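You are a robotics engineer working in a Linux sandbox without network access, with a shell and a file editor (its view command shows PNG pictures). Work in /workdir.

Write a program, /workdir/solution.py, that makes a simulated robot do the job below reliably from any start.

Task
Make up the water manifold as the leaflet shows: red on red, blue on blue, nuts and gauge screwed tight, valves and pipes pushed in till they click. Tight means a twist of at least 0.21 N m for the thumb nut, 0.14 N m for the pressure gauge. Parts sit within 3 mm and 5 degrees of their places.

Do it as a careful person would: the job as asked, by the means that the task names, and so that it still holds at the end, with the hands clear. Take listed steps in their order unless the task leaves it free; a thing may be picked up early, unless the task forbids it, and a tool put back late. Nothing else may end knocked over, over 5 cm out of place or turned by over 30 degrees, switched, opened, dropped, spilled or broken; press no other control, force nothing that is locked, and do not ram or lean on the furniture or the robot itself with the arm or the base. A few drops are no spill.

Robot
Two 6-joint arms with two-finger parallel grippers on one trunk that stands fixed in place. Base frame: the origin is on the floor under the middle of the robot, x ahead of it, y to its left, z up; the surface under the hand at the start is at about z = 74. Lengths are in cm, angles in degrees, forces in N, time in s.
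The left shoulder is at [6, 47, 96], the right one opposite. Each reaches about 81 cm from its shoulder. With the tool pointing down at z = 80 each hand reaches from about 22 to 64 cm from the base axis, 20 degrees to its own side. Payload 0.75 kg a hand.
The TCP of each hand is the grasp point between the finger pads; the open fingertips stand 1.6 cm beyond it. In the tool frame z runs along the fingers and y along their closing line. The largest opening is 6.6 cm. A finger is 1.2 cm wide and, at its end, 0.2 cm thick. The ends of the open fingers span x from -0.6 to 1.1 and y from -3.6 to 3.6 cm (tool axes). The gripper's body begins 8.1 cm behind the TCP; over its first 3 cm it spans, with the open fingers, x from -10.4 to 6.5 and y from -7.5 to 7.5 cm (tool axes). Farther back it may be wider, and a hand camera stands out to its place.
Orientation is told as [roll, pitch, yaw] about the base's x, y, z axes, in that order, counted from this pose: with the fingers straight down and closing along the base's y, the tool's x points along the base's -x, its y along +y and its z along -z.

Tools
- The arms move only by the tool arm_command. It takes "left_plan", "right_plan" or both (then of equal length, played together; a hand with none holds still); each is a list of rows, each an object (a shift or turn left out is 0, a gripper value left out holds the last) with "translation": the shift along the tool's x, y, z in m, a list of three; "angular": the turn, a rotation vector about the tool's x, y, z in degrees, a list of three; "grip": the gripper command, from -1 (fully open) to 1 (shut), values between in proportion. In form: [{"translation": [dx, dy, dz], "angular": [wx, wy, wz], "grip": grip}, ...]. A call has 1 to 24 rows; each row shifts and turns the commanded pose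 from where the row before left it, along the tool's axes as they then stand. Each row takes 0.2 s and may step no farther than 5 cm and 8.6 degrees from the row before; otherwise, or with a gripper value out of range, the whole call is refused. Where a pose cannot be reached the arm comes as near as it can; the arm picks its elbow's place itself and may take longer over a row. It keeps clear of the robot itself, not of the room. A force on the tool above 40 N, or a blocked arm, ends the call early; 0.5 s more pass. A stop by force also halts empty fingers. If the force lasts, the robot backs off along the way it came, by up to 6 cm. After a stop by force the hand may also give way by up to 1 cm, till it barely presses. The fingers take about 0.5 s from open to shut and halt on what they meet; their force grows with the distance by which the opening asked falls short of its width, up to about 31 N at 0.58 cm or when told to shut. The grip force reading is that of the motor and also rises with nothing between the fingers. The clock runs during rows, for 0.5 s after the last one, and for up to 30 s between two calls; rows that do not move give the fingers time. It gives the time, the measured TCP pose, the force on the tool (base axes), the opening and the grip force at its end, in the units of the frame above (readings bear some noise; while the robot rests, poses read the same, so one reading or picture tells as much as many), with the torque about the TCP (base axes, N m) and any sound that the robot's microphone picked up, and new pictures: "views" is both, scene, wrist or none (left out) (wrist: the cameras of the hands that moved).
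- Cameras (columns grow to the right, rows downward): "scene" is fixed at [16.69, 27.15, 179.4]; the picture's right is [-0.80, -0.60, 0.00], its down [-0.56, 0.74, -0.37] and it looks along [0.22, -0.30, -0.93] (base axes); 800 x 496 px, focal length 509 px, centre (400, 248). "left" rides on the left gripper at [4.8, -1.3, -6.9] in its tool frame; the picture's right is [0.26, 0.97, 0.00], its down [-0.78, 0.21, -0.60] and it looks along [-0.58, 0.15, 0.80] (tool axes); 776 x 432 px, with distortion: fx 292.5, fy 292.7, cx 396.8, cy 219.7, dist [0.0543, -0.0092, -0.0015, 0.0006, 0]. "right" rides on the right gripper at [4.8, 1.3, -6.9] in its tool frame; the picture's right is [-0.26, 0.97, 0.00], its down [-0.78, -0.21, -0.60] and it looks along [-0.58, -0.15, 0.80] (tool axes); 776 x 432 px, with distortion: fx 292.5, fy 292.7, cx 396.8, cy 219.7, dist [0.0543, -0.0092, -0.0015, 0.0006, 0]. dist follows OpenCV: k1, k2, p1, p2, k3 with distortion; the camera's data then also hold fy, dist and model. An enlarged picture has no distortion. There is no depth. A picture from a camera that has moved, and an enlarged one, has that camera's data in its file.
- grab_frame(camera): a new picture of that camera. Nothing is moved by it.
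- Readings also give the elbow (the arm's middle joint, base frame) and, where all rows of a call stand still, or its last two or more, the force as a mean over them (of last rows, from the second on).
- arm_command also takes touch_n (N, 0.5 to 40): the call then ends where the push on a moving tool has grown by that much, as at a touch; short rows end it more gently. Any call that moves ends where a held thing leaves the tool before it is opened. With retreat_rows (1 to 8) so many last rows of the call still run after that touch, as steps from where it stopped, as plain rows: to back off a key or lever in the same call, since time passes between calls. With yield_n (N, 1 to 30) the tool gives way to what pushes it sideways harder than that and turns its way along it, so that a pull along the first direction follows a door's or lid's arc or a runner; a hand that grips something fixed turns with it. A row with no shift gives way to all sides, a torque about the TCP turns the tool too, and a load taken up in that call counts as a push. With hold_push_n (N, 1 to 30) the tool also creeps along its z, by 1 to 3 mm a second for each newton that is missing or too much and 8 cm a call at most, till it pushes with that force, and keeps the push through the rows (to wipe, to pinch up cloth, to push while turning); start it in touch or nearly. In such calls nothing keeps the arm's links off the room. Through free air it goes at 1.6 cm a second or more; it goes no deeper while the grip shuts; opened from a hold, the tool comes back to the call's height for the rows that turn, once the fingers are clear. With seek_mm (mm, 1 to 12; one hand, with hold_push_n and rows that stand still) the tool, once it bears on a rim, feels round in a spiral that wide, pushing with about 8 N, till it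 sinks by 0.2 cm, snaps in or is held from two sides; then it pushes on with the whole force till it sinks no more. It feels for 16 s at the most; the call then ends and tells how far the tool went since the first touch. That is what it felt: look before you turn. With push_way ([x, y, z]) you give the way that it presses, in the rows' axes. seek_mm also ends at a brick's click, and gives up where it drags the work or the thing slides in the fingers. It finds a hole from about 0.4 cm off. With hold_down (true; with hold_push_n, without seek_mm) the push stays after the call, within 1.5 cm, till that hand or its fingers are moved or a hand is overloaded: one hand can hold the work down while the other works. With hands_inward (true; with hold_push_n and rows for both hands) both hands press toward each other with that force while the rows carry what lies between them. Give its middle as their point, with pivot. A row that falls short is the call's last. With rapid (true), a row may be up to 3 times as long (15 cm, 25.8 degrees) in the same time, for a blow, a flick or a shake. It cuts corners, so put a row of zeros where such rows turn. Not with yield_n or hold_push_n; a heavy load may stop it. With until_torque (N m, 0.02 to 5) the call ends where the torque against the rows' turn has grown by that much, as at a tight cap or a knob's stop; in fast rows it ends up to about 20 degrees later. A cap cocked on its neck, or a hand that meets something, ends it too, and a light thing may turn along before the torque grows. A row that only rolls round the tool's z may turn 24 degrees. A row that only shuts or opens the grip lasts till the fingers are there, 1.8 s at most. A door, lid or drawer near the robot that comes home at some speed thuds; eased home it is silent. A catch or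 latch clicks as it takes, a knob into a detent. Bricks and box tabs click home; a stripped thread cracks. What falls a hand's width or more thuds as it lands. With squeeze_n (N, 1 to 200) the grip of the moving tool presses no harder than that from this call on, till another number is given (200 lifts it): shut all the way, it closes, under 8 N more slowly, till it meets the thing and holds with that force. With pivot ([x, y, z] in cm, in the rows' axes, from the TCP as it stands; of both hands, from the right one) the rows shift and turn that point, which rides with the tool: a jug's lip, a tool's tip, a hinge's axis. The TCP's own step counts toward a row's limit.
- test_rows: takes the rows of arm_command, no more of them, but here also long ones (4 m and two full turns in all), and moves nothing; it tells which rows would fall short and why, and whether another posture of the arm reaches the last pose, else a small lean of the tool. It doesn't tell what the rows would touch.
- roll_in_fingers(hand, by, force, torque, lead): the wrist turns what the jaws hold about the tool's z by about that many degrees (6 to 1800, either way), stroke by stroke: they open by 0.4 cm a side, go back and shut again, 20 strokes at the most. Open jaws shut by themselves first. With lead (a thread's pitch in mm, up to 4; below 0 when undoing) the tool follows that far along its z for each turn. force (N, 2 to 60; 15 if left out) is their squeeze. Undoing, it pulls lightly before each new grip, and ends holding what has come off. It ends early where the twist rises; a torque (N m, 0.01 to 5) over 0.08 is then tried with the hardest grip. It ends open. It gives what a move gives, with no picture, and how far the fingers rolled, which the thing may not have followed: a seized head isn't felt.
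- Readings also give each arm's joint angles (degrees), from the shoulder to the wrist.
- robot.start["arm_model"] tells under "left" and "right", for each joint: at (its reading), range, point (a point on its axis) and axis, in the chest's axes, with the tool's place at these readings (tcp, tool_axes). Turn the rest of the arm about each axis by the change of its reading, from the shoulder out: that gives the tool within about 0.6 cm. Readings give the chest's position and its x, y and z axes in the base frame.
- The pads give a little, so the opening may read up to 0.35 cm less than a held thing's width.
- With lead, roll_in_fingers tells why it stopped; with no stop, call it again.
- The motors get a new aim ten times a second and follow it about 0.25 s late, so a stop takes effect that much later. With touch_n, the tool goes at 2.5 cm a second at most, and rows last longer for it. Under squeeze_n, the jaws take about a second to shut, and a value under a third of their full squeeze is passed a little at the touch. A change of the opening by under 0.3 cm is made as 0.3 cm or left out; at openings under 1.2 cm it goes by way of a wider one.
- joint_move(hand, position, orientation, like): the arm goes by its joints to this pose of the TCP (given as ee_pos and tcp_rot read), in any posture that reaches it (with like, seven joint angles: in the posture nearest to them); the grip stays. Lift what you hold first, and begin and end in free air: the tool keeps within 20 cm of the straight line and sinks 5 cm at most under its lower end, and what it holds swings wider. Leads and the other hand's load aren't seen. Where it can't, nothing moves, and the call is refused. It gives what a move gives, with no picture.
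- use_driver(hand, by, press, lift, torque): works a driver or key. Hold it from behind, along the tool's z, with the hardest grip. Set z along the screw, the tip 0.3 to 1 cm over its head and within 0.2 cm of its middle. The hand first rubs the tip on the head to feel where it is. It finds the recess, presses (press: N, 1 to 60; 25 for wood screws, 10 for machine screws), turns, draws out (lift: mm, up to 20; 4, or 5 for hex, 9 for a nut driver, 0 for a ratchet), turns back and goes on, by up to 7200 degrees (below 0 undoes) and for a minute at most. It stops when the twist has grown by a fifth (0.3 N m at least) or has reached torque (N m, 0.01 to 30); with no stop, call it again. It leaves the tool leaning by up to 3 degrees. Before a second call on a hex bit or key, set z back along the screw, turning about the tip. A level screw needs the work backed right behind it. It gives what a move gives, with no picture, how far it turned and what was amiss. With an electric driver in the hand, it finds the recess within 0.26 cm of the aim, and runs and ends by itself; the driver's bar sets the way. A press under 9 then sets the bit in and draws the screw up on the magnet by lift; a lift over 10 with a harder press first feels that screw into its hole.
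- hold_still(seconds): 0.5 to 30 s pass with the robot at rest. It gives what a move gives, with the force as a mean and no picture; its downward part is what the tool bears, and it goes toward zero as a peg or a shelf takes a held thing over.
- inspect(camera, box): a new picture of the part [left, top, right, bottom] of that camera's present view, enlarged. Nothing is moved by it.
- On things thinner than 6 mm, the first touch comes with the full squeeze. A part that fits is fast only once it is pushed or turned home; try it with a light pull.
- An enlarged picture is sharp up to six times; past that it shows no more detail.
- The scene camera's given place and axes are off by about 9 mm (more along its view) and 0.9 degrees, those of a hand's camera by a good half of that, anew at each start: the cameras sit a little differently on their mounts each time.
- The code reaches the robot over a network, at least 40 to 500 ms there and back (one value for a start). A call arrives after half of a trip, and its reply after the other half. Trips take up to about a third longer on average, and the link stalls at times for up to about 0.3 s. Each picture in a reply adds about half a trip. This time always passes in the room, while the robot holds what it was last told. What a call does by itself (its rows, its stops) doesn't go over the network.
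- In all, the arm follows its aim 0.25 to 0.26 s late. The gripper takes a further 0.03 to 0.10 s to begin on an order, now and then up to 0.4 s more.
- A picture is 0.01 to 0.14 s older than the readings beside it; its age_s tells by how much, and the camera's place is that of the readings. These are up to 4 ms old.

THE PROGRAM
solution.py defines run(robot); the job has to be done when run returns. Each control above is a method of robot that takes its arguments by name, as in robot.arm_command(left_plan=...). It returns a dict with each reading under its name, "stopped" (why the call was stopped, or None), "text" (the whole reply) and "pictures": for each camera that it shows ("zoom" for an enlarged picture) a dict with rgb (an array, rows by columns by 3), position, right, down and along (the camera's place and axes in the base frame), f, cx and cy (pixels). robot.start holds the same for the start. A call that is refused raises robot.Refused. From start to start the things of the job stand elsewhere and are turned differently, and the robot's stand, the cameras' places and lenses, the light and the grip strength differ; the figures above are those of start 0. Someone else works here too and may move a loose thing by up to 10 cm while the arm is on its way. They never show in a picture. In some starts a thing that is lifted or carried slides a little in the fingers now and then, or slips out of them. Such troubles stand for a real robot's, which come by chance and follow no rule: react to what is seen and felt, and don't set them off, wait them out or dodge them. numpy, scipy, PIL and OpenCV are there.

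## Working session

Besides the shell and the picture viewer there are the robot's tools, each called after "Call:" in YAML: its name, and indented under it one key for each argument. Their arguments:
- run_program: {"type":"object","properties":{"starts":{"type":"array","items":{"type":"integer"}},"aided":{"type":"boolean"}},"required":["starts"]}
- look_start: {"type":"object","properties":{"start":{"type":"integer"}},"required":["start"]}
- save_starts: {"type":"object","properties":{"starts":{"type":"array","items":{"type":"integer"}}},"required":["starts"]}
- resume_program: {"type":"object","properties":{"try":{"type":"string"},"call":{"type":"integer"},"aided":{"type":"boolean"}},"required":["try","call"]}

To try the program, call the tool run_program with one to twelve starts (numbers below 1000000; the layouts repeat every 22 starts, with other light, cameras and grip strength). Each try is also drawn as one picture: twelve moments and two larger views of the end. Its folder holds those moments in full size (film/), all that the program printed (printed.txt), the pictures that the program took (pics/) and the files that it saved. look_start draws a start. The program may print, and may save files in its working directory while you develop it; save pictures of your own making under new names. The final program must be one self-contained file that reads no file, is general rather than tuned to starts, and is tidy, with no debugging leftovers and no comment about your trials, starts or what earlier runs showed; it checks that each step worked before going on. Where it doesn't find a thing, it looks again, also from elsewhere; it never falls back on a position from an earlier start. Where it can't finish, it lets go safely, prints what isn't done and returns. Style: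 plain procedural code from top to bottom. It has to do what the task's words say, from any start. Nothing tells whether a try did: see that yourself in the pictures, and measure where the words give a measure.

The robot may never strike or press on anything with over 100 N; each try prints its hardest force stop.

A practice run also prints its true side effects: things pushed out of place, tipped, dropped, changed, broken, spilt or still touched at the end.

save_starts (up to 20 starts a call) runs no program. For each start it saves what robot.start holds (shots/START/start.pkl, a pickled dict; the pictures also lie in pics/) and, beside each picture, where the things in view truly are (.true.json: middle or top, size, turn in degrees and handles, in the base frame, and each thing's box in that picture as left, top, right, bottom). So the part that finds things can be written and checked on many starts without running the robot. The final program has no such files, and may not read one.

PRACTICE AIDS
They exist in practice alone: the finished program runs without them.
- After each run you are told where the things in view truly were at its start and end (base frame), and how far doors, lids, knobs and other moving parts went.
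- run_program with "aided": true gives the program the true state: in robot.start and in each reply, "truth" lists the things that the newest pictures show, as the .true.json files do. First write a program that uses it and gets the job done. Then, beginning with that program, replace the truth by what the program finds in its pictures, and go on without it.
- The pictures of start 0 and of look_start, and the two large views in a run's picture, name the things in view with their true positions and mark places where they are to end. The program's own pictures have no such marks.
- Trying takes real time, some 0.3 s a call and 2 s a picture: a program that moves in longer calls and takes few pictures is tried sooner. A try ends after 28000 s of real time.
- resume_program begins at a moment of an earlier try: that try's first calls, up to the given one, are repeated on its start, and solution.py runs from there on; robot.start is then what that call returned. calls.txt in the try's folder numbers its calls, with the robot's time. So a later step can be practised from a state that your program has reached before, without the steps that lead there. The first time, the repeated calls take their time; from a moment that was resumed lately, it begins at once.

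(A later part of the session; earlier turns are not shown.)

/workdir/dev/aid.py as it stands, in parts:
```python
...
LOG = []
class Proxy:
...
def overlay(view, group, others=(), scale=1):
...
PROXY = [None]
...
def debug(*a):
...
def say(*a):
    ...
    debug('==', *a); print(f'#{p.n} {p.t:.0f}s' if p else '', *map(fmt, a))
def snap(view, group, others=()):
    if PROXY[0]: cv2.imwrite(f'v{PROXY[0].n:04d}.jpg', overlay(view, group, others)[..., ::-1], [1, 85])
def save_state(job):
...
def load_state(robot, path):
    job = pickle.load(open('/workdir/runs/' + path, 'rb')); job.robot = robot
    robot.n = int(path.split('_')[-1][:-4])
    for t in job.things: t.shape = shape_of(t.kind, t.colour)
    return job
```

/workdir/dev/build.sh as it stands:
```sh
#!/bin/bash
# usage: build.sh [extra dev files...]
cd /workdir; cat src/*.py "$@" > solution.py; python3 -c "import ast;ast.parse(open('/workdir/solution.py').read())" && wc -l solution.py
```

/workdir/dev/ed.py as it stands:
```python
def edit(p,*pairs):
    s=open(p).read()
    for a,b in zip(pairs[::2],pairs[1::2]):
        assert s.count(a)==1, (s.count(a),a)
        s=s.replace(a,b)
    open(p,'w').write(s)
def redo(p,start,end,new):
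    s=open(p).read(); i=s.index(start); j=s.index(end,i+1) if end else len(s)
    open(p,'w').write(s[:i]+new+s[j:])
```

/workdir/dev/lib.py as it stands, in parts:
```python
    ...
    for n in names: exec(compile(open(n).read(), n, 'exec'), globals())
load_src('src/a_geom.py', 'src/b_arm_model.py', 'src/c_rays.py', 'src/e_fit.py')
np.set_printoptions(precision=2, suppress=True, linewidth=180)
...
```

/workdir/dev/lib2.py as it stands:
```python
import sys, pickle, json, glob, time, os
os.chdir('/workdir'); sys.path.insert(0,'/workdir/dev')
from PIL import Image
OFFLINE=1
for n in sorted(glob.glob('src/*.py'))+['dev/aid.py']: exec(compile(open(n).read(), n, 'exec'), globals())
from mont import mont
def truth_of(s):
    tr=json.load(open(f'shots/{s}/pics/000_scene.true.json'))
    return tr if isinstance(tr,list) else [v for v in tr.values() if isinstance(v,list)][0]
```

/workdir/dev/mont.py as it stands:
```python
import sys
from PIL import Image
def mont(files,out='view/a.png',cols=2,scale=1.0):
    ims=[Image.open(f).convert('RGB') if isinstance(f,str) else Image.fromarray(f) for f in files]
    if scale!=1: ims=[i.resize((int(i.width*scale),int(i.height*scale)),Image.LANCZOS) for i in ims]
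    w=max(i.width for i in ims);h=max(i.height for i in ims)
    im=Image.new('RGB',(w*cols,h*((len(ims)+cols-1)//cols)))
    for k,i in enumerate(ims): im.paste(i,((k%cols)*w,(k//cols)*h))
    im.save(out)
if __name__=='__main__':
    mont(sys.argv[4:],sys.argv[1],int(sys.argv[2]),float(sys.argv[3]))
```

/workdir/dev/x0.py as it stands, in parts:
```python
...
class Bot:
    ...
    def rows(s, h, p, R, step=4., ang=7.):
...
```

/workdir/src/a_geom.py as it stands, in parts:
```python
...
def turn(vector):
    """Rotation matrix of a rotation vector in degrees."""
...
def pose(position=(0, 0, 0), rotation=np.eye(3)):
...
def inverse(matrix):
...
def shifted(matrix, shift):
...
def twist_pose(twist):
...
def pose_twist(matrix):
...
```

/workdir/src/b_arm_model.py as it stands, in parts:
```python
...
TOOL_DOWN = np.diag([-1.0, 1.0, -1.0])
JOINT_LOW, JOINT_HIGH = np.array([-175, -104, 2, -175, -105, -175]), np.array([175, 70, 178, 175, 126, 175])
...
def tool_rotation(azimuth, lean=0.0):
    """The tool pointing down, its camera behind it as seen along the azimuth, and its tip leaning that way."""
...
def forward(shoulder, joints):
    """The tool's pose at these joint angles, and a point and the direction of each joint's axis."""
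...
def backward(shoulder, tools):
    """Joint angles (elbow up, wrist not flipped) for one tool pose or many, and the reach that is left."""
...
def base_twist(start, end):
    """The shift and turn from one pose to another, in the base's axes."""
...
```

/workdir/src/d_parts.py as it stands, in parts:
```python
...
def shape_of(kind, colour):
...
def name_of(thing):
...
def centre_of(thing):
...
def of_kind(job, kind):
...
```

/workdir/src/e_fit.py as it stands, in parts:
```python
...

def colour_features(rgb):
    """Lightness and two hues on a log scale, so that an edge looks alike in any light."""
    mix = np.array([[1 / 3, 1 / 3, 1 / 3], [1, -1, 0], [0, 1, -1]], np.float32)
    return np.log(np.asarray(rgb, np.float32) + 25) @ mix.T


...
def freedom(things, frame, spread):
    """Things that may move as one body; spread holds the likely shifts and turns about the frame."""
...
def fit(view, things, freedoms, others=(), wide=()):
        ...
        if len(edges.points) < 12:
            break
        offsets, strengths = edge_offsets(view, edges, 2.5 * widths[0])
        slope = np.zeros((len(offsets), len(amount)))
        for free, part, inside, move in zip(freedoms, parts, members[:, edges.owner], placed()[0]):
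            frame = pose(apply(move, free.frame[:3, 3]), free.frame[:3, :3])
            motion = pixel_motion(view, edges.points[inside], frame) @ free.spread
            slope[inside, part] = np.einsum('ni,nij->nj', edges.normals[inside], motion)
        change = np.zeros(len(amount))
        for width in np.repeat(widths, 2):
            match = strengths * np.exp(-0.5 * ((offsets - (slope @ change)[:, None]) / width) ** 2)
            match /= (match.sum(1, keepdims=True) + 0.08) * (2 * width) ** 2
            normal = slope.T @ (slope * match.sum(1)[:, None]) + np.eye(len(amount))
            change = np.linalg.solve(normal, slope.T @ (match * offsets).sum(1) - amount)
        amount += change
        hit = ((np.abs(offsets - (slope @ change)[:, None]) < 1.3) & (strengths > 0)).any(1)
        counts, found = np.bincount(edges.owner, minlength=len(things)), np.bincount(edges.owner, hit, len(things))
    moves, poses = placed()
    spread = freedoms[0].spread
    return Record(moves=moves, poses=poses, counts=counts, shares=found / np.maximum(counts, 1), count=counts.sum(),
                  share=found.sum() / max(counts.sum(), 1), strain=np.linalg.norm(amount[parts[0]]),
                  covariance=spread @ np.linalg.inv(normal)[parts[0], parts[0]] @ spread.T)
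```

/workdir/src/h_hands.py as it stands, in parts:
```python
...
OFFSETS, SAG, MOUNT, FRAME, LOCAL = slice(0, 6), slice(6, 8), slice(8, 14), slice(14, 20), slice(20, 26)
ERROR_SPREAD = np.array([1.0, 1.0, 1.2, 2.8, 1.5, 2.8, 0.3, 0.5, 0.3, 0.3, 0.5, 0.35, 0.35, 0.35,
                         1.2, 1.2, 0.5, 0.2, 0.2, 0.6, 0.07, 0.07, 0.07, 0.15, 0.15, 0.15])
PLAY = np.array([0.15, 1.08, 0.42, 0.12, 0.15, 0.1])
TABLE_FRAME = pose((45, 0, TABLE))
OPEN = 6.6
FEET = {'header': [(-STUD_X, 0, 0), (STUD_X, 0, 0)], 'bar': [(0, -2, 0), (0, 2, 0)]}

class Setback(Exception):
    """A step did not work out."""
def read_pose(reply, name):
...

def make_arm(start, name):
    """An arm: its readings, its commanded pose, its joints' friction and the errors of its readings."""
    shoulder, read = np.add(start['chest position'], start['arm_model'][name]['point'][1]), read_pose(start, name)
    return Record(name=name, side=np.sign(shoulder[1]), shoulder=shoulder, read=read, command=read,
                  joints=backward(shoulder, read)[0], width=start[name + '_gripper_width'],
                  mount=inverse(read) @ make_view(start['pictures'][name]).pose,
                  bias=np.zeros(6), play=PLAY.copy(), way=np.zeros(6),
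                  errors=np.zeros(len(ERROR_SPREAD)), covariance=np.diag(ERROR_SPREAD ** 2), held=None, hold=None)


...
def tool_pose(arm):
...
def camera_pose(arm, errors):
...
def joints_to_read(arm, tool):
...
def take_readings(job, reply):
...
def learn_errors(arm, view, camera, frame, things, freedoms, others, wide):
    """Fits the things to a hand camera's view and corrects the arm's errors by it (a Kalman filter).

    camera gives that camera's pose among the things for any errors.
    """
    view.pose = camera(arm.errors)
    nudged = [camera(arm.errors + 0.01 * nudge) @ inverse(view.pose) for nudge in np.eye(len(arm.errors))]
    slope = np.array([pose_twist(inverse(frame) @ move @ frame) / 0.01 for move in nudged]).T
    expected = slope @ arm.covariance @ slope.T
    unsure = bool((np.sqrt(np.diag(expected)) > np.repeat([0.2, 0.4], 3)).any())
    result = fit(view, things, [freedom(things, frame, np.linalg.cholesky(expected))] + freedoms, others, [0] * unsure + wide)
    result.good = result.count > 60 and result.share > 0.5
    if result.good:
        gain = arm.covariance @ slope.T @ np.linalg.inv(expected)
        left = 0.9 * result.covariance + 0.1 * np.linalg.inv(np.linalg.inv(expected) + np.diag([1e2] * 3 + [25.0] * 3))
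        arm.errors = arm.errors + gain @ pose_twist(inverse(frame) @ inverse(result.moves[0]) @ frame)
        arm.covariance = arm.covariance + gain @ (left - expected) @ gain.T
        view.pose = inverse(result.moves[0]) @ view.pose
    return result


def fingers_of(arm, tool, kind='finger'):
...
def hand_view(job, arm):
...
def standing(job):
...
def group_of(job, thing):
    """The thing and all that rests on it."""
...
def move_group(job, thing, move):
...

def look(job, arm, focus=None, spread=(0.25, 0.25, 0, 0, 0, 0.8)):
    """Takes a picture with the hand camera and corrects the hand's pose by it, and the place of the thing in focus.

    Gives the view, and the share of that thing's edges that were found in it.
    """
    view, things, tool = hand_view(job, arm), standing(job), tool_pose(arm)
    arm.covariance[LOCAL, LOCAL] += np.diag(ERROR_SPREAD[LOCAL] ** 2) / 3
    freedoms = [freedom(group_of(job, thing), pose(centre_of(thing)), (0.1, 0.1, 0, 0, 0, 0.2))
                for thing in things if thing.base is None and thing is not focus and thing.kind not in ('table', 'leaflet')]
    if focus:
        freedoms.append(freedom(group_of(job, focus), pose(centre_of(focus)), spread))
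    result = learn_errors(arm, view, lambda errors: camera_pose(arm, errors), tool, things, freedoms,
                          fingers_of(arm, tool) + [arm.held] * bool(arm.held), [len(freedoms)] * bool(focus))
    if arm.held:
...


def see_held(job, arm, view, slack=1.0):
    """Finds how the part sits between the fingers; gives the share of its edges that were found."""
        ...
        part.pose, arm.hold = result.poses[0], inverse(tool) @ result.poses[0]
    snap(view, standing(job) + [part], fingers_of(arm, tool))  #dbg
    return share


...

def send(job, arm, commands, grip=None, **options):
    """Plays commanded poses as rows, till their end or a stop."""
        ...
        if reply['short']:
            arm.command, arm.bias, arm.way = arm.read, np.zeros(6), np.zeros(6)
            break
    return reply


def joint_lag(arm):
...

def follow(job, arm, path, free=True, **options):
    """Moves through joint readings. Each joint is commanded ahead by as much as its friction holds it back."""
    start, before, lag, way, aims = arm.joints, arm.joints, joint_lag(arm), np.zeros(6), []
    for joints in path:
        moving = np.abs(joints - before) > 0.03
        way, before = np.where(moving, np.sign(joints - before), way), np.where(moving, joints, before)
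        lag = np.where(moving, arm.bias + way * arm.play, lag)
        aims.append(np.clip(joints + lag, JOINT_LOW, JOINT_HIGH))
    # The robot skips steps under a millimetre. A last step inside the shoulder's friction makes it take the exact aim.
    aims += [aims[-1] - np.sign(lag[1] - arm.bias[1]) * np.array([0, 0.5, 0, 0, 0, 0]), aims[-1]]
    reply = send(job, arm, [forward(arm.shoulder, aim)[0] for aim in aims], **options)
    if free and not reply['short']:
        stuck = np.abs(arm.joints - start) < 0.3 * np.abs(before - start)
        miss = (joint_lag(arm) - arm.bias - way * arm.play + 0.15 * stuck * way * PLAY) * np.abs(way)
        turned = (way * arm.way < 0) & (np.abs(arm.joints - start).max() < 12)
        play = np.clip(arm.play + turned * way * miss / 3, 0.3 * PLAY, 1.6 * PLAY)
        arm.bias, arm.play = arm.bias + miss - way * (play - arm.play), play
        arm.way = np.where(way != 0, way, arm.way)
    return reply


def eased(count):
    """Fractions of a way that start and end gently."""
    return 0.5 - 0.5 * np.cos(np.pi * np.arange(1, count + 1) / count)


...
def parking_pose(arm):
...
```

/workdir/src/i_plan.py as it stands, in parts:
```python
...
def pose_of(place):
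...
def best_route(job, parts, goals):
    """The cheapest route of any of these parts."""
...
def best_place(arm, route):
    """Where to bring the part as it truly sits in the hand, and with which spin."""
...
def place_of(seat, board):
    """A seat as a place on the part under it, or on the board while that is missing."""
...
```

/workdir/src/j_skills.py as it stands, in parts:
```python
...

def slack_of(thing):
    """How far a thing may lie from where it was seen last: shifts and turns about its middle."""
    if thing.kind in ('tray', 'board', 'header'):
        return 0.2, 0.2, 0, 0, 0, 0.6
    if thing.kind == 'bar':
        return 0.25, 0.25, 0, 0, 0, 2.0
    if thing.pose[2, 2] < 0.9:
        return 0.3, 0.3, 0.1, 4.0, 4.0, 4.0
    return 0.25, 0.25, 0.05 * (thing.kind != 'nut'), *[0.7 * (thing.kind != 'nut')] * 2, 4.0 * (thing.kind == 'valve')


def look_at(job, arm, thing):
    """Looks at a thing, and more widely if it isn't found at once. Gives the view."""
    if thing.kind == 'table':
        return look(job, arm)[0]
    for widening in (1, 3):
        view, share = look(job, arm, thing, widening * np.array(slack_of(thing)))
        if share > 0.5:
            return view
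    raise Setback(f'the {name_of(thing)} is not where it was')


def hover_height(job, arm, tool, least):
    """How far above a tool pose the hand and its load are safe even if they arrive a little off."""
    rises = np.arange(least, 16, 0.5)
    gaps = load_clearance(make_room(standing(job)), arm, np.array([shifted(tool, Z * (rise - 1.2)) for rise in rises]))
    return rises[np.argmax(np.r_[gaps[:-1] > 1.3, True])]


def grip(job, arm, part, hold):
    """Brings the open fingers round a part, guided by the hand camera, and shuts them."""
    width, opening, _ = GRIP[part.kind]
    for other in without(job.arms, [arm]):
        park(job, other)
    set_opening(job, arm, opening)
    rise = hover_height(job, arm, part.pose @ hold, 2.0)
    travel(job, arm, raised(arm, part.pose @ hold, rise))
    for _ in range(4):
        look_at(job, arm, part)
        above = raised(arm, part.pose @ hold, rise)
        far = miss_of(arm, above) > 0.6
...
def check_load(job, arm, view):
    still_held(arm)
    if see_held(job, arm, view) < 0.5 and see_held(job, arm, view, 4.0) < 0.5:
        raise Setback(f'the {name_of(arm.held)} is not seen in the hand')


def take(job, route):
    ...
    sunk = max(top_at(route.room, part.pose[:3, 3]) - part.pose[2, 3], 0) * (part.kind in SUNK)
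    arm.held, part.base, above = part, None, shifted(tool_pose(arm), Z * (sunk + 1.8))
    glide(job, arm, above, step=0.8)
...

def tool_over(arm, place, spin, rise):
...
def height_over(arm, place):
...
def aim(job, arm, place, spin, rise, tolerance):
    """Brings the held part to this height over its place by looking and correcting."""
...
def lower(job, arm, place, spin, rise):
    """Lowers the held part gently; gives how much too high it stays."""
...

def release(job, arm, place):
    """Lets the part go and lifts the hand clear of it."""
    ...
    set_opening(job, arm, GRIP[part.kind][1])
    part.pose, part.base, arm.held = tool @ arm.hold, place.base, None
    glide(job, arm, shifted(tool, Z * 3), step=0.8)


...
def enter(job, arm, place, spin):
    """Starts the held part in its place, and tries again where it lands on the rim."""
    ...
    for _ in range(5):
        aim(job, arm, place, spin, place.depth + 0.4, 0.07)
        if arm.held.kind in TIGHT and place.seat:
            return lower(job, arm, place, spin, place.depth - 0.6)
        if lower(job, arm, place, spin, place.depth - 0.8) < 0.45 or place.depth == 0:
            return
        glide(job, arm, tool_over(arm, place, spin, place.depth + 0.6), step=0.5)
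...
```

View /workdir/view/a.png

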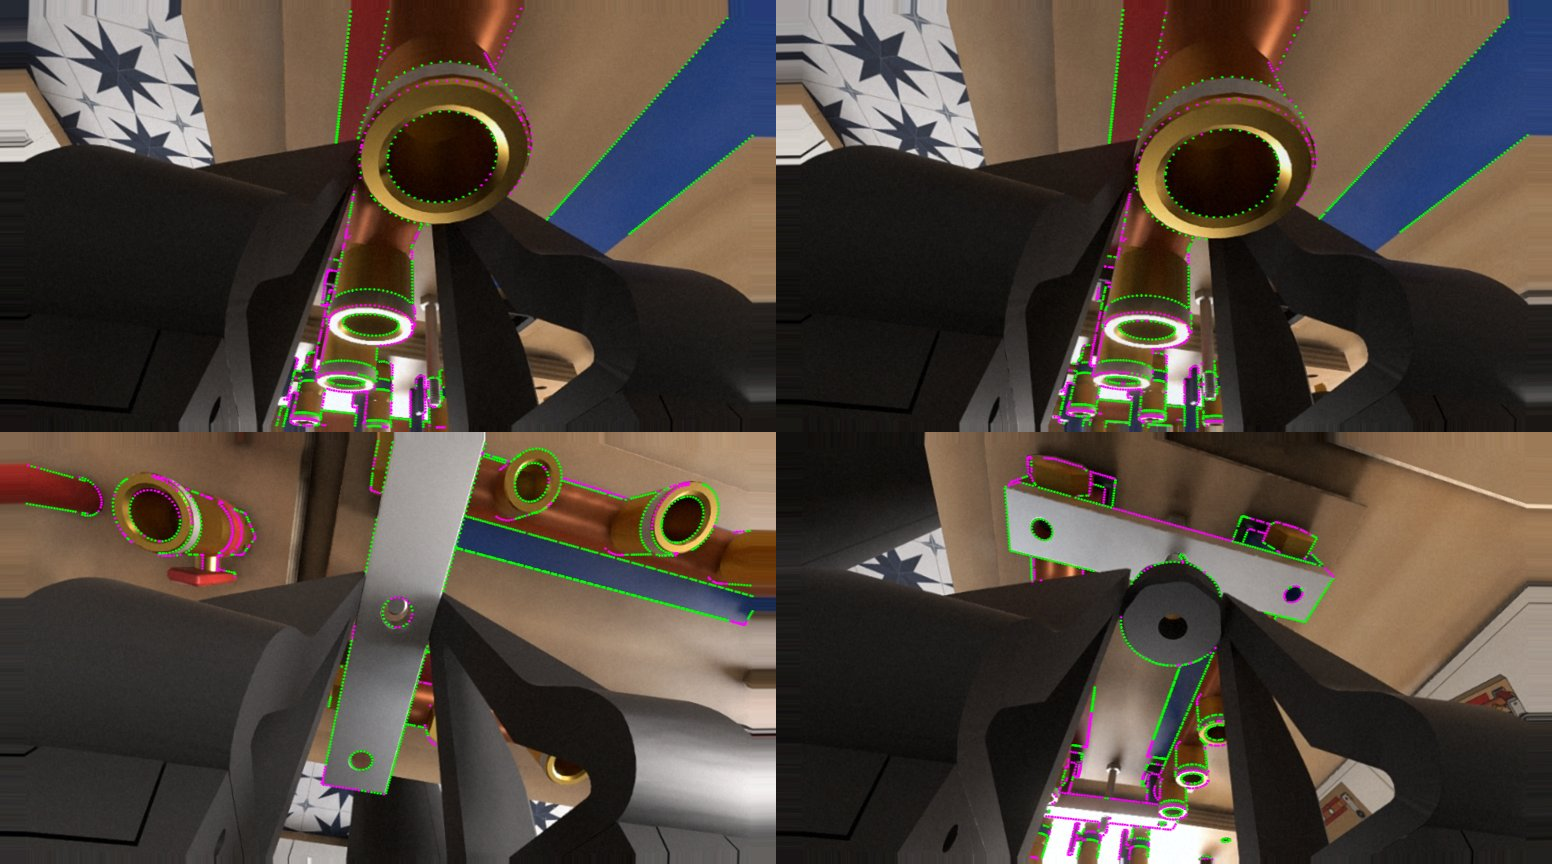

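```bash
cd /workdir && cat > dev/t2.py <<'EOF'
exec(open('/workdir/dev/lib2.py').read())
L=pickle.load(open('runs/011_start0/z.pkl','rb'))
st=pickle.load(open('shots/0/start.pkl','rb'))
for name in ('left','right'):
    arm=make_arm(st,name); cmd=parking_pose(arm); rows=[]
    for i,(fn,k,r) in enumerate(L):
        for row in k.get(name+'_plan',[]): cmd=cmd@twist_pose(np.r_[np.array(row['translation'])*100,row['angular']])
        if name+'_plan' in k:
            q=backward(arm.shoulder,read_pose(r,name))[0]; qr=np.delete(r[name+'_joint angles'],2); qc=backward(arm.shoulder,cmd)[0]
            rows.append((i+1,q,qr,qc,r[name+'_force'],r[name+'_ft_torque']))
    Q=np.array([r[1] for r in rows]); QR=np.array([r[2] for r in rows])
    U=np.unique(Q.round(3),axis=0)
    for j in range(6):
        ps=np.linspace(0.04,0.3,5000); a=np.abs(np.exp(2j*np.pi*U[:,j][None]/ps[:,None]).mean(1)); print(name,j,'period',ps[a.argmax()].round(4),a.max().round(2),end=' | ')
    print()
    sg=np.sign((Q*QR).mean(0)); print('q-qr',(Q-sg*QR).mean(0),(Q-sg*QR).std(0))
    if name=='left':
        prev=None
        for n,q,qr,qc,f,t in rows:
            if 38<=n<=69 and prev is not None and np.abs(q-prev).max()>0.01: print(n,'dq',q-prev,'lag',qc-q,'F',f)
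            prev=q
EOF
python3 dev/t2.py
```

```text
left 0 period 0.1089 0.3 | left 1 period 0.1506 0.33 | left 2 period 0.1063 0.28 | left 3 period 0.082 0.31 | left 4 period 0.0737 0.32 | left 5 period 0.1883 0.28 | 
q-qr [-0.   -0.13  0.17 -0.03 -0.06 -0.04] [0.04 0.04 0.08 0.05 0.08 0.05]
38 dq [-0.   -0.02  0.06 -0.   -0.04 -0.  ] lag [-0.12 -0.79 -0.71 -0.14  0.22  0.27] F [1.6, -2.5, -1.3]
39 dq [ 0.03 -0.53  0.04 -0.01  0.24  0.61] lag [-0.14 -3.69 -0.76 -0.16  0.    0.12] F [7.0, -11.1, -10.8]
40 dq [-0.05 -0.2  -0.52 -0.    0.13 -0.09] lag [-0.1  -3.75 -0.97 -0.18 -0.17  0.01] F [2.8, -2.8, -11.5]
41 dq [ 0.    0.   -0.07  0.    0.06  0.  ] lag [-0.1  -3.75 -0.9  -0.18 -0.23  0.01] F [1.0, -2.3, -12.1]
42 dq [ 0.01  0.87  0.63 -0.02 -1.86  0.05] lag [-0.1  -0.8  -0.34 -0.23 -0.07  0.18] F [-3.7, 6.8, -1.9]
43 dq [-0.03  0.06  0.09 -0.15  0.18 -0.03] lag [-0.07 -0.7  -0.27 -0.18  0.02  0.3 ] F [2.7, -5.0, 1.5]
44 dq [ 0.17  0.1   0.15  0.13 -0.22  0.12] lag [ 0.04 -0.71 -0.35  0.06  0.05  0.31] F [1.2, -3.6, 1.0]
45 dq [-0.06  0.09 -0.13 -0.19  0.37  0.25] lag [-0.25 -0.82 -0.89 -0.06 -0.09  0.07] F [-12.6, 20.2, -2.2]
46 dq [ 0.01  0.09 -0.19 -0.03  0.24  0.03] lag [-0.26 -0.91 -0.7  -0.03 -0.33  0.04] F [-12.8, 19.6, -0.5]
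47 dq [-0.2  -0.05  0.08  0.46 -0.17 -0.23] lag [-0.21 -3.68 -0.75 -0.03 -0.28 -0.01] F [-1.8, 3.3, -13.2]
48 dq [-0.04 -0.14  0.12  0.06 -0.35 -0.39] lag [ 0.14 -3.6  -1.07 -0.3  -0.04  0.21] F [-1.3, 1.4, -12.0]
49 dq [ 0.17  0.64  0.12 -0.61 -0.93  0.59] lag [ 0.07 -0.1  -0.48  0.02 -0.32  0.26] F [-4.8, 6.3, 10.6]
50 dq [-0.14 -0.57 -0.6   0.53  1.61 -0.43] lag [-0.11 -3.78 -0.83 -0.2  -0.08  0.25] F [0.5, -0.6, -12.1]
52 dq [ 0.19 -0.1   0.75 -0.49 -1.22  0.43] lag [ 0.08 -3.9  -0.07 -0.15 -0.32  0.34] F [6.4, -10.6, -11.6]
53 dq [-0.11  0.27  0.65  0.2  -1.39 -0.2 ] lag [-0.11 -0.21 -0.2  -0.19 -0.53  0.56] F [-2.3, 7.4, 7.6]
54 dq [ 0.02 -0.68 -0.56 -0.03  1.61  0.31] lag [ 0.09 -3.79 -0.7  -0.16 -0.26  0.28] F [2.2, -4.3, -12.8]
55 dq [ 0.   -0.01 -0.    0.    0.01 -0.  ] lag [ 0.09 -3.78 -0.69 -0.16 -0.28  0.28] F [2.4, -4.5, -12.7]
56 dq [ 0.06 -0.01  1.22 -0.42 -1.12  0.42] lag [ 0.13 -0.77 -0.63 -0.12 -0.29 -0.01] F [-10.9, 15.8, -1.5]
57 dq [ 0.17  0.09 -0.38 -0.15 -0.1   0.02] lag [ 0.   -0.62 -1.09  0.06 -0.03 -0.52] F [-10.1, 15.8, 1.0]
58 dq [-0.02  0.13 -0.46  0.05  0.45 -0.45] lag [-0.32 -0.76 -0.82  0.08 -0.3  -0.44] F [-9.3, 15.2, -1.0]
59 dq [-0.23  0.   -0.01  0.51 -0.27 -0.31] lag [-0.21 -3.87 -0.15 -0.28 -0.52  0.28] F [7.9, -12.7, -10.6]
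60 dq [ 0.22  0.41  0.45 -0.76 -1.55  0.62] lag [ 0.   -0.15  0.06 -0.17 -0.43  0.25] F [5.6, -9.1, 12.3]
61 dq [-0.06 -1.02 -0.08 -0.04  1.5  -0.16] lag [-0.23 -3.76 -0.86  0.14 -0.03 -0.1 ] F [-1.7, 2.3, -12.0]
62 dq [-0.03  0.05 -0.16  0.07  0.19 -0.06] lag [-0.2  -3.81 -0.7   0.07 -0.22 -0.04] F [0.0, 2.7, -12.4]
63 dq [-0.09 -0.14  1.73  0.49 -2.35 -0.23] lag [-0.18 -3.79 -0.25 -0.06 -0.2   0.09] F [5.2, -7.5, -11.2]
64 dq [-0.03  0.04 -0.09  0.07  0.13 -0.07] lag [-0.15 -3.83 -0.16 -0.14 -0.34  0.15] F [5.4, -7.8, -11.5]
65 dq [ 0.08  0.28 -0.42 -0.46  0.49  0.34] lag [ 0.13 -0.63 -0.93 -0.26 -0.05  0.2 ] F [-7.3, 12.8, -0.1]
66 dq [ 0.05 -0.01 -0.49 -0.3   0.21 -0.11] lag [ 0.09 -3.99 -0.45  0.01 -0.54 -0.06] F [-1.1, 0.6, -13.4]
67 dq [-0.03 -0.48  0.26  0.51 -0.41 -0.24] lag [-0.19 -3.82 -0.05 -0.04 -0.44  0.11] F [2.1, -2.6, -11.3]
68 dq [-0.03  0.76  0.14 -0.29  0.07  0.31] lag [-0.17 -0.83  0.04 -0.06 -0.03  0.21] F [2.9, -1.9, 0.5]
69 dq [-0.05  0.65  0.74  0.02 -1.89 -0.12] lag [-0.1  -0.77 -0.32 -0.15  0.03  0.41] F [-1.5, 3.4, 2.7]
right 0 period 0.0547 0.34 | right 1 period 0.0905 0.36 | right 2 period 0.1479 0.38 | right 3 period 0.1923 0.42 | right 4 period 0.1784 0.33 | right 5 period 0.1164 0.39 | 
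q-qr [ 0.   -0.13  0.15  0.01 -0.03  0.04] [0.05 0.04 0.07 0.05 0.07 0.06]
```

```bash
cd /workdir && cat > dev/t3.py <<'EOF'
exec(open('/workdir/dev/lib2.py').read())
L=pickle.load(open(sys.argv[1]+'/z.pkl','rb'))
st=pickle.load(open('shots/0/start.pkl','rb'))
for name in ('left','right'):
    arm=make_arm(st,name); cmd=parking_pose(arm); rows=[]
    for i,(fn,k,r) in enumerate(L):
        hist=[]
        for row in k.get(name+'_plan',[]): cmd=cmd@twist_pose(np.r_[np.array(row['translation'])*100,row['angular']]); hist.append(backward(arm.shoulder,cmd)[0])
        if name+'_plan' in k:
            rd=read_pose(r,name); q=backward(arm.shoulder,rd)[0]; qc=hist[-1]
            T,P,A=forward(arm.shoulder,q); F=np.array(r[name+'_force']); M=np.array(r[name+'_ft_torque'])
            tau=np.array([A[j]@(np.cross((T[:3,3]-P[j])/100,F)+M) for j in range(6)])
            tw=np.array([A[j]@(np.cross((P[4]-P[j])/100,F)) for j in range(3)]+[A[j]@M for j in range(3,6)])
            rows.append((i+1,q,qc-q,tau,tw,len(hist)))
    lag=np.array([r[2] for r in rows])
    for lab,ix in (('full',3),('wrist',4)):
        tau=np.array([r[ix] for r in rows]); out=[]
        res=np.zeros_like(lag)
        for j in range(6):
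            A=np.c_[tau[:,j],np.ones(len(tau))]; c=np.linalg.lstsq(A,lag[:,j],rcond=None)[0]; res[:,j]=lag[:,j]-A@c; out.append((1/c[0],c[1],res[:,j].std(),lag[:,j].std()))
        print(name,lab,'k,c,res,std\n',np.array(out).T)
    if name=='left':
        print(np.corrcoef(res.T))
        for r,e in zip(rows,res):
            if 38<=r[0]<=69: print(r[0],r[5],'tau',r[4],'res',e)
EOF
python3 dev/t3.py runs/011_start0
```

```text
left full k,c,res,std
 [[ -9.81  -2.89 -10.22  -8.8  141.76  -0.79]
 [  0.03  -1.05  -0.36  -0.01  -0.14   0.13]
 [  0.2    0.83   0.31   0.16   0.25   0.25]
 [  0.2    1.42   0.45   0.16   0.25   0.25]]
left wrist k,c,res,std
 [[ -5.93  -2.61  -6.58 -38.48 -10.22  -0.79]
 [  0.03  -0.99  -0.34  -0.01  -0.14   0.13]
 [  0.19   0.46   0.33   0.16   0.25   0.25]
 [  0.2    1.42   0.45   0.16   0.25   0.25]]
[[ 1.   -0.03  0.1  -0.23 -0.08  0.51]
 [-0.03  1.    0.02 -0.03  0.31 -0.09]
 [ 0.1   0.02  1.    0.05 -0.66 -0.07]
 [-0.23 -0.03  0.05  1.    0.14 -0.57]
 [-0.08  0.31 -0.66  0.14  1.   -0.09]
 [ 0.51 -0.09 -0.07 -0.57 -0.09  1.  ]]
38 1 tau [0.03 0.82 0.   0.13 0.27 0.08] res [-0.15  0.52 -0.37 -0.13  0.38  0.23]
39 3 tau [ 0.09  6.4   1.45 -0.02  0.34 -0.02] res [-0.15 -0.25 -0.21 -0.16  0.17 -0.03]
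40 3 tau [ 0.5   6.35  2.76 -0.06  0.18 -0.02] res [-0.04 -0.32 -0.22 -0.18 -0.01 -0.15]
41 1 tau [-0.19  6.6   3.08 -0.12  0.1  -0.05] res [-0.16 -0.23 -0.1  -0.18 -0.08 -0.18]
42 3 tau [ 0.21  0.69  1.45 -0.06 -0.34 -0.03] res [-0.09  0.46  0.22 -0.23  0.04  0.02]
43 3 tau [-0.16 -0.57 -1.1   0.09  0.36  0.01] res [-0.12  0.07 -0.1  -0.17  0.19  0.19]
44 3 tau [-0.46 -0.39 -0.73 -0.05  0.36 -0.06] res [-0.07  0.13 -0.13  0.07  0.23  0.1 ]
45 3 tau [-0.09  0.24  3.51  0.16 -0.3   0.09] res [-0.29  0.27 -0.02 -0.05  0.02  0.05]
46 1 tau [-0.35 -0.65  2.98  0.13 -0.35  0.02] res [-0.35 -0.16  0.09 -0.02 -0.22 -0.06]
47 3 tau [ 0.1   6.91  4.08 -0.01 -0.35  0.03] res [-0.22 -0.04  0.2  -0.02 -0.17 -0.1 ]
48 3 tau [-0.2   6.33  3.52  0.03 -0.3   0.02] res [ 0.08 -0.18 -0.19 -0.3   0.07  0.11]
49 5 tau [-0.43 -5.93 -1.9  -0.15 -0.2  -0.04] res [-0.04 -1.38 -0.43  0.02 -0.19  0.09]
50 4 tau [ 0.06  6.51  3.24  0.03 -0.15  0.04] res [-0.12 -0.29  0.   -0.19  0.04  0.17]
51 1 tau [ 0.04  6.98  3.33  0.05 -0.15  0.05] res [-0.13 -0.11  0.02 -0.19  0.04  0.18]
52 3 tau [-0.04  6.67  1.66  0.09 -0.33  0.03] res [ 0.04 -0.35  0.52 -0.14 -0.22  0.25]
53 5 tau [ 1.01 -4.3  -1.11 -0.2   0.17 -0.14] res [ 0.03 -0.87 -0.03 -0.19 -0.37  0.26]
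54 4 tau [-0.19  7.03  2.93  0.   -0.01  0.  ] res [ 0.03 -0.11  0.08 -0.15 -0.12  0.15]
55 1 tau [-0.16  6.99  2.87  0.01  0.    0.  ] res [ 0.04 -0.11  0.08 -0.15 -0.13  0.15]
56 3 tau [-0.55  0.09  2.84  0.11 -0.31  0.06] res [ 0.01  0.26  0.14 -0.11 -0.18 -0.07]
57 3 tau [-0.16 -1.24  2.08  0.16  0.13  0.09] res [-0.05 -0.1  -0.43  0.07  0.13 -0.53]
58 3 tau [ 0.03 -0.16  2.48  0.11  0.28  0.07] res [-0.34  0.17 -0.11  0.09 -0.14 -0.48]
59 3 tau [ 0.07  6.22  1.04 -0.07  0.24 -0.05] res [-0.22 -0.49  0.34 -0.27 -0.36  0.09]
60 5 tau [-0.   -6.19 -4.7   0.02  0.4   0.02] res [-0.02 -1.52 -0.32 -0.17 -0.25  0.15]
61 4 tau [-0.13  6.25  3.63 -0.01 -0.27  0.01] res [-0.28 -0.37  0.03  0.15  0.08 -0.22]
62 1 tau [ 0.75  6.49  3.68 -0.06 -0.35  0.01] res [-0.11 -0.33  0.2   0.08 -0.11 -0.15]
63 3 tau [ 0.28  6.24  1.85 -0.1  -0.37 -0.02] res [-0.16 -0.41  0.36 -0.06 -0.1  -0.06]
64 1 tau [ 0.29  6.41  1.88 -0.03 -0.35 -0.01] res [-0.13 -0.38  0.46 -0.13 -0.23  0.01]
65 3 tau [ 0.25 -0.47  1.93  0.13  0.17  0.04] res [ 0.14  0.18 -0.3  -0.25  0.11  0.13]
66 3 tau [-0.33  7.06  3.78  0.03 -0.21  0.05] res [ 0.01 -0.29  0.46  0.02 -0.42 -0.12]
67 3 tau [ 0.23  6.12  2.66 -0.1  -0.34 -0.11] res [-0.18 -0.48  0.69 -0.03 -0.33 -0.16]
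68 3 tau [ 0.78 -0.16 -0.54 -0.05 -0.1   0.03] res [-0.06  0.1   0.29 -0.05  0.1   0.12]
69 5 tau [ 0.26 -1.51 -0.22 -0.12 -0.19 -0.06] res [-0.08 -0.35 -0.01 -0.15  0.15  0.2 ]
right full k,c,res,std
 [[-15.6   -2.29 -14.41 -19.07 -61.03  -0.78]
 [  0.02  -1.2   -0.09  -0.01  -0.19  -0.  ]
 [  0.15   0.74   0.23   0.19   0.24   0.21]
 [  0.15   1.24   0.29   0.19   0.24   0.21]]
right wrist k,c,res,std
 [[-7.04 -2.48 -7.94 -1.34 -3.54 -0.78]
 [ 0.02 -1.01 -0.06 -0.01 -0.16 -0.  ]
 [ 0.15  0.38  0.22  0.18  0.22  0.21]
 [ 0.15  1.24  0.29  0.19  0.24  0.21]]
```

```bash
cd /workdir && cat > dev/e11.py <<'EOF'
def run(robot):
    robot = Proxy(robot)
    job = Record(robot=robot, arms=[make_arm(robot.start, n) for n in ('left', 'right')], things=[])
    arm = job.arms[1]; p = pose((52, -25, 90), tool_rotation(25))
    r = robot.joint_move(hand=arm.name, position=p[:3, 3].tolist(), orientation=Rotation.from_matrix(p[:3, :3] @ TOOL_DOWN).as_euler('xyz', True).tolist())
    take_readings(job, r); arm.command = p
    q = backward(arm.shoulder, p)[0]; F = lambda a: forward(arm.shoulder, a)[0]
    rng = np.random.default_rng(0); d = np.array([.9, 3, 1.6, .9, 1.2, .9])
    for label, fr, back in (('even4', [.75, .5, .25, 0], 0), ('eased', [.7, .4, .2, .08, .02, 0], 0), ('eased+back', [.7, .4, .2, .08, .02, 0], 1), ('one', [0], 0), ('even2', [.5, 0], 0)):
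        for sign in (1, -1):
            E = []
            for i in range(7):
                e = rng.normal(size=6) * .12
                rows = [q + e - sign * d] * 2 + [q + e - sign * d * f for f in fr] + [q + e - sign * np.array([0, .5, 0, 0, 0, 0]), q + e] * back
                send(job, arm, [F(a) for a in rows]); E.append(joint_lag(arm))
            print(label, sign, 'mean', np.mean(E, 0), 'std', np.std(E, 0))
    for j, step in ((0, .05), (2, .08), (4, .1)):
        send(job, arm, [F(q - d), F(q - d), F(q - d / 2), F(q)]); a = q.copy(); out = []; q0 = arm.joints
        for i in range(24):
            a[j] += step * (1 if i < 10 else -1); send(job, arm, [F(a)]); out.append((arm.joints - q0)[j])
        print(j, np.array(out))
EOF
dev/build.sh dev/aid.py dev/e11.py
```

```text
1449 solution.py
```

Call:
run_program:
  starts: [0]
  aided: true

```text
start 0: the program ran to its end; ended at 214 s after 146 calls; force stops 0; side effects: none; picture: runs/012_start0/film.png
truly, at the start (base frame, cm): manifold backboard middle [40.3, -0.4, 78.3], turned -89.0 degrees; hot header middle [46.8, 38.2, 79.4], turned 1.0 degrees; clamp bar middle [54.1, 26.9, 77.0], turned 1.0 degrees; cold header middle [45.3, -44.5, 79.4], turned -3.0 degrees; clamp bar middle [52.8, -33.3, 77.0], turned -3.0 degrees; shutoff valve middle [34.0, 20.9, 78.2], turned -89.0 degrees; branch pipe middle [34.4, 27.9, 79.3], turned -89.0 degrees; shutoff valve middle [40.5, 21.1, 78.2], turned -89.0 degrees; branch pipe middle [40.9, 28.1, 79.3], turned -89.0 degrees; shutoff valve middle [47.0, 21.2, 78.2], turned -89.0 degrees; branch pipe middle [47.4, 28.2, 79.3], turned -89.0 degrees; thumb nut middle [60.4, 29.6, 77.2], turned -89.0 degrees; shutoff valve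 middle [32.8, -26.9, 78.2], turned -93.0 degrees; branch pipe middle [33.1, -33.9, 79.3], turned -93.0 degrees; shutoff valve middle [39.3, -27.2, 78.2], turned -93.0 degrees; branch pipe middle [39.6, -34.2, 79.3], turned -93.0 degrees
truly, at the end (base frame, cm): manifold backboard middle [40.3, -0.4, 78.3], turned -89.0 degrees; hot header middle [46.8, 38.2, 79.4], turned 1.0 degrees; clamp bar middle [54.1, 26.9, 77.0], turned 1.0 degrees; cold header middle [45.3, -44.5, 79.4], turned -3.0 degrees; clamp bar middle [52.8, -33.3, 77.0], turned -3.0 degrees; shutoff valve middle [34.0, 20.9, 78.2], turned -89.0 degrees; branch pipe middle [34.4, 27.9, 79.3], turned -89.0 degrees; shutoff valve middle [40.5, 21.1, 78.2], turned -89.0 degrees; branch pipe middle [40.9, 28.1, 79.3], turned -89.0 degrees; shutoff valve middle [47.0, 21.2, 78.2], turned -89.0 degrees; branch pipe middle [47.4, 28.2, 79.3], turned -89.0 degrees; thumb nut middle [60.4, 29.6, 77.2], turned -89.0 degrees; shutoff valve middle [32.8, -26.9, 78.2], turned -93.0 degrees; branch pipe middle [33.1, -33.9, 79.3], turned -93.0 degrees; shutoff valve middle [39.3, -27.2, 78.2], turned -93.0 degrees; branch pipe middle [39.6, -34.2, 79.3], turned -93.0 degrees
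even4 1 mean [ 0.13 -0.31 -0.08  0.16  0.26  0.21] std [0.07 0.1  0.16 0.17 0.13 0.17]
even4 -1 mean [-0.19 -2.69 -0.7  -0.02 -0.26 -0.21] std [0.04 0.1  0.23 0.03 0.13 0.15]
eased 1 mean [ 0.08 -0.25 -0.3   0.14  0.26  0.12] std [0.05 0.09 0.16 0.06 0.11 0.12]
eased -1 mean [-0.13 -2.76 -0.46 -0.13 -0.38 -0.1 ] std [0.05 0.13 0.12 0.15 0.13 0.08]
eased+back 1 mean [ 0.   -0.28 -0.2   0.19 -0.03  0.18] std [0.03 0.09 0.11 0.08 0.08 0.11]
eased+back -1 mean [-0.13 -2.74 -0.13 -0.05 -0.38  0.03] std [0.02 0.1  0.22 0.07 0.16 0.1 ]
one 1 mean [-0.02 -0.25  0.19  0.15  0.09  0.19] std [0.08 0.11 0.2  0.09 0.19 0.11]
one -1 mean [-0.19 -2.79 -0.25 -0.17 -0.72 -0.07] std [0.07 0.12 0.2  0.05 0.14 0.16]
even2 1 mean [ 0.04 -0.29  0.18  0.14  0.12  0.2 ] std [0.07 0.09 0.17 0.07 0.18 0.14]
even2 -1 mean [-0.14 -2.65 -0.47 -0.12 -0.52 -0.02] std [0.08 0.11 0.19 0.05 0.14 0.13]
0 [-0.02  0.07  0.07  0.07  0.27  0.28  0.28  0.28  0.33  0.42  0.42  0.43  0.42  0.42  0.42  0.42  0.32  0.31  0.23  0.23  0.23  0.13  0.    0.  ]
2 [0.21 0.08 0.1  0.56 0.59 0.59 0.59 0.63 0.63 0.93 0.94 0.94 0.94 0.93 0.9  0.8  0.71 0.71 0.71 0.71 0.43 0.35 0.28 0.28]
4 [-0.03  0.48  0.48  0.48  0.44  0.6   0.6   0.46  0.54  0.8   1.    1.    1.    1.14  1.14  1.14  0.76  0.76  0.76  0.76  0.22  0.22  0.22  0.22]
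```

```bash
cd /workdir && python3 - <<'EOF'
exec(open('dev/ed.py').read())
p='src/h_hands.py'
edit(p,"PLAY = np.array([0.15, 1.08, 0.42, 0.12, 0.15, 0.1])\n","""# For each joint: how far its friction holds it back, how much that scatters, and how much a load changes it (degrees).
PLAY, LAG_SCATTER = np.array([0.11, 1.15, 0.28, 0.12, 0.22, 0.12]), np.array([0.07, 0.12, 0.17, 0.12, 0.14, 0.13])
LAG_CHANGE = np.array([0.1, 1.2, 0.5, 0.2, 0.25, 0.1])
""",
"                  bias=np.zeros(6), play=PLAY.copy(), way=np.zeros(6),\n",
"                  bias=np.zeros(6), play=PLAY.copy(), lag_covariance=lag_doubt(1.0),\n",
"def make_arm(start, name):","""def lag_doubt(share):
    return (share * LAG_CHANGE)[:, None, None] ** 2 * np.diag([1, 0.08])


def make_arm(start, name):""",
"""            arm.command, arm.bias, arm.way = arm.read, np.zeros(6), np.zeros(6)
""","""            forget_command(arm)
""",
"def send(job, arm, commands, grip=None, **options):","""def forget_command(arm):
    \"\"\"Goes on from the measured pose after the robot has changed the commanded one by itself.\"\"\"
    arm.command, arm.bias, arm.lag_covariance = arm.read, np.zeros(6), lag_doubt(1.0)


def send(job, arm, commands, grip=None, **options):""")
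redo(p,'def follow(','def eased(','''def follow(job, arm, path, free=True, **options):
    """Moves through joint readings. Each joint is commanded ahead by as much as its friction holds it back."""
    start, way, commands = arm.joints, np.zeros(6), []
    for before, joints in zip([start, *path], path):
        way = np.clip(way + (joints - before) / 0.12, -1, 1)
        commands.append(forward(arm.shoulder, np.clip(joints + arm.bias + way * arm.play, JOINT_LOW, JOINT_HIGH))[0])
    reply = send(job, arm, commands + commands[-1:], **options)
    arm.lag_covariance = arm.lag_covariance + lag_doubt(min(0.05 + np.abs(arm.joints - start).max() / 40, 1))
    if free and not reply['short']:
        learn_lag(arm, way)
    return reply


def learn_lag(arm, way):
    """Corrects each joint's sag and friction by how far it stayed behind its command (a Kalman filter)."""
    slope = np.c_[np.ones(6), way] * (np.abs(way) > 0.9)[:, None]
    across = np.einsum('jab,jb->ja', arm.lag_covariance, slope)
    gain = across / ((across * slope).sum(1) + LAG_SCATTER ** 2)[:, None]
    change = gain * (joint_lag(arm) - arm.bias - way * arm.play)[:, None]
    arm.bias, arm.play = arm.bias + change[:, 0], np.clip(arm.play + change[:, 1], 0.4 * PLAY, 2 * PLAY)
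    arm.lag_covariance = arm.lag_covariance - gain[:, :, None] * across[:, None]


''')
redo(p,'def look(job','def see_held(','''def slack_of(thing):
    """How far a thing may lie from where it was seen last: shifts and turns about its middle."""
    if thing.kind in ('tray', 'board', 'header', 'bar'):
        return np.array([0.25, 0.25, 0, 0, 0, 2.0 if thing.kind == 'bar' else 0.6])
    if thing.pose[2, 2] < 0.9:
        return np.array([0.3, 0.3, 0.1, 4.0, 4.0, 4.0])
    tilt = 0.8 * (thing.kind != 'nut')
    return np.array([0.25, 0.25, 0.1, tilt, tilt, 4.0 * (thing.kind == 'valve')])


def look(job, arm, focus=None, widening=1.0):
    """Takes a picture with the hand camera and corrects the hand's pose by it, and the place of the thing in focus.

    Gives the view, and the share of the edges of that thing and of those on it that were found.
    """
    view, things, tool = hand_view(job, arm), standing(job), tool_pose(arm)
    arm.covariance[LOCAL, LOCAL] += np.diag(ERROR_SPREAD[LOCAL] ** 2) / 3
    loose = [member for thing in things if thing.base is None for member in group_of(job, thing)
             if member.kind not in ('table', 'leaflet')]
    freedoms = [freedom(group_of(job, thing), pose(centre_of(thing)), slack_of(thing) * (widening if thing is focus else 0.35))
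                for thing in loose]
    wide = [1 + index for index, thing in enumerate(loose) if thing is focus]
    result = learn_errors(arm, view, lambda errors: camera_pose(arm, errors), tool, things, freedoms,
                          fingers_of(arm, tool) + [arm.held] * bool(arm.held), wide)
    if arm.held:
        arm.held.pose = tool_pose(arm) @ arm.hold
    debug('look', result.count, result.share, base_twist(tool, tool_pose(arm)))  #dbg
    snap(view, [Record(shape=t.shape, pose=inverse(result.moves[0]) @ p) for t, p in zip(things, result.poses)], fingers_of(arm, tool_pose(arm)) + [arm.held] * bool(arm.held))  #dbg
    if not (wide and result.good):
        return view, result.share * result.good
    group = [index for index, thing in enumerate(things) if any(thing is member for member in group_of(job, focus))]
    count = result.counts[group].sum()
    share = result.shares[group] @ result.counts[group] / count if count >= 15 else 0.0
    found = inverse(result.moves[0]) @ next(at for at, thing in zip(result.poses, things) if thing is focus)
    debug('  focus', focus.kind, count, share, base_twist(focus.pose, found))  #dbg
    if share > SEEN:
        move_group(job, focus, found @ inverse(focus.pose))
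    return view, share


''')
edit(p,"result.good = result.count > 60 and result.share > 0.5","result.good = result.count > 60 and result.share > SEEN",
"    if share > 0.5:\n        part.pose, arm.hold","    if share > SEEN:\n        part.pose, arm.hold",
"OPEN = 6.6\n","OPEN, SEEN = 6.6, 0.45\n",
"    snap(view, standing(job) + [part], fingers_of(arm, tool))  #dbg\n","    snap(view, [part], standing(job) + fingers_of(arm, tool), 'h')  #dbg\n")
edit('dev/aid.py',"def snap(view, group, others=()):\n    if PROXY[0]: cv2.imwrite(f'v{PROXY[0].n:04d}.jpg', overlay(view, group, others)[..., ::-1], [1, 85])",
"""def snap(view, group, others=(), more=None):
    if PROXY[0]:
        raw = view.rgb
        if more: view.rgb = getattr(view, 'drawn', raw)
        view.drawn = overlay(view, group, others); view.rgb = raw
        cv2.imwrite(f'v{PROXY[0].n:04d}.jpg', view.drawn[..., ::-1], [1, 85])""",
"    for t in job.things: t.shape = shape_of(t.kind, t.colour)\n","    for t in job.things: t.shape = shape_of(t.kind, t.colour)\n    for a in job.arms:\n        if not hasattr(a, 'lag_covariance'): a.lag_covariance = lag_doubt(.5); a.play = PLAY.copy()\n")
edit('src/e_fit.py',"""        change = np.zeros(len(amount))
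        for width in np.repeat(widths, 2):
            match = strengths * np.exp(-0.5 * ((offsets - (slope @ change)[:, None]) / width) ** 2)
""","""        change = np.zeros(len(amount))
        flaw = MODEL_FLAW * view.f / np.linalg.norm(edges.points - view.pose[:3, 3], axis=1, keepdims=True)
        for width in np.hypot(np.repeat(widths, 2)[:, None, None], flaw):
            match = strengths * np.exp(-0.5 * ((offsets - (slope @ change)[:, None]) / width) ** 2)
""","(slope @ change)[:, None]) < 1.3) &","(slope @ change)[:, None]) < 1.2 + flaw) &",
"def colour_features(rgb):","MODEL_FLAW = 0.025\n\n\ndef colour_features(rgb):")
p='src/j_skills.py'
redo(p,'def slack_of(','def hover_height(','''def look_at(job, arm, thing):
    """Looks at a thing, and more widely if it isn't found at once. Gives the view."""
    for widening in (1, 3):
        view, share = look(job, arm, thing, widening)
        if share > SEEN:
            return view
    raise Setback(f'the {name_of(thing)} is not where it was')


''')
edit(p,"see_held(job, arm, view) < 0.5 and see_held(job, arm, view, 4.0) < 0.5","see_held(job, arm, view) < SEEN and see_held(job, arm, view, 4.0) < SEEN",
"    arm.held, part.base, above = part, None,","    arm.lag_covariance = arm.lag_covariance + lag_doubt(LOAD.get(part.kind, 0.3))\n    arm.held, part.base, above = part, None,",
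"    part.pose, part.base, arm.held = tool @ arm.hold, place.base, None\n","    part.pose, part.base, arm.held = tool @ arm.hold, place.base, None\n    arm.lag_covariance = arm.lag_covariance + lag_doubt(LOAD.get(part.kind, 0.3))\n",
"def look_at(job","LOAD = {'header': 1.0}\n\n\ndef look_at(job",
"def release(job","""def wiggle(job, arm, place, spin, rise):
    \"\"\"Presses the held part lightly on its place and feels round in a small spiral; gives how much too high it stays.\"\"\"
    goal = tool_over(arm, place, spin, rise)
    offsets = [turn(Z * 60 * row) @ X * radius for row, radius in enumerate(np.linspace(0.15, 0.4, 18))] + [0 * X]
    follow(job, arm, [joints_to_read(arm, shifted(goal, offset)) for offset in offsets], free=False)
    debug('wiggle to', rise, 'at', height_over(arm, place), base_twist(goal, tool_pose(arm)), joint_lag(arm) - arm.bias)  #dbg
    return height_over(arm, place) - rise


def release(job""",
"aim(job, arm, place, spin, place.depth + 0.4, 0.07)","aim(job, arm, place, spin, place.depth + 0.4, 0.1)",
"        if lower(job, arm, place, spin, place.depth - 0.8) < 0.45 or place.depth == 0:\n","        if place.depth == 0 or any(move(job, arm, place, spin, place.depth - 0.8) < 0.4 for move in (lower, wiggle)):\n")
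EOF
cat > dev/e12.py <<'EOF'
RESUME = '011_start0/state_167.pkl'
def brief(r): return {k: v for k, v in r.items() if k not in ('pictures', 'truth', 'text') and not k.startswith(('left_', 'right_', 'chest'))}
def run(robot):
    robot = Proxy(robot); job = load_state(robot, RESUME); board = of_kind(job, 'board')[0]
    try:
        for seat in job.seats[4:5]:
            route = best_route(job, [p for p in job.things if p.kind == seat.kind and p.colour == seat.colour and not p.seat], [place_of(seat, board)])
            arm, part = route.arm, route.part
            take(job, route)
            place, spin = best_place(arm, route)
            enter(job, arm, place, spin)
            def show(label, r=None):
                if r: take_readings(job, r); say(brief(r), r[arm.name + '_force'], r[arm.name + '_ft_torque'], arm.width, arm.joints)
                say(label, pose_twist(inverse(pose_of(place)) @ tool_pose(arm) @ arm.hold))
            check_load(job, arm, look_at(job, arm, board)); show('entered'); save_state(job)
            wiggle(job, arm, place, spin, place.depth - 0.8); check_load(job, arm, look_at(job, arm, board)); show('wiggled'); save_state(job)
            for i in range(3):
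                r = robot.roll_in_fingers(hand=arm.name, by=1440, force=15, torque=0.3, lead=1.25); show('rolled', r)
                if i == 0: print(r['text'])
                forget_command(arm); arm.held = None; look_at(job, arm, board); arm.held = part
    finally:
        pickle.dump(LOG, open('z.pkl', 'wb'))
EOF
dev/build.sh dev/aid.py dev/e12.py
```

```text
1487 solution.py
```

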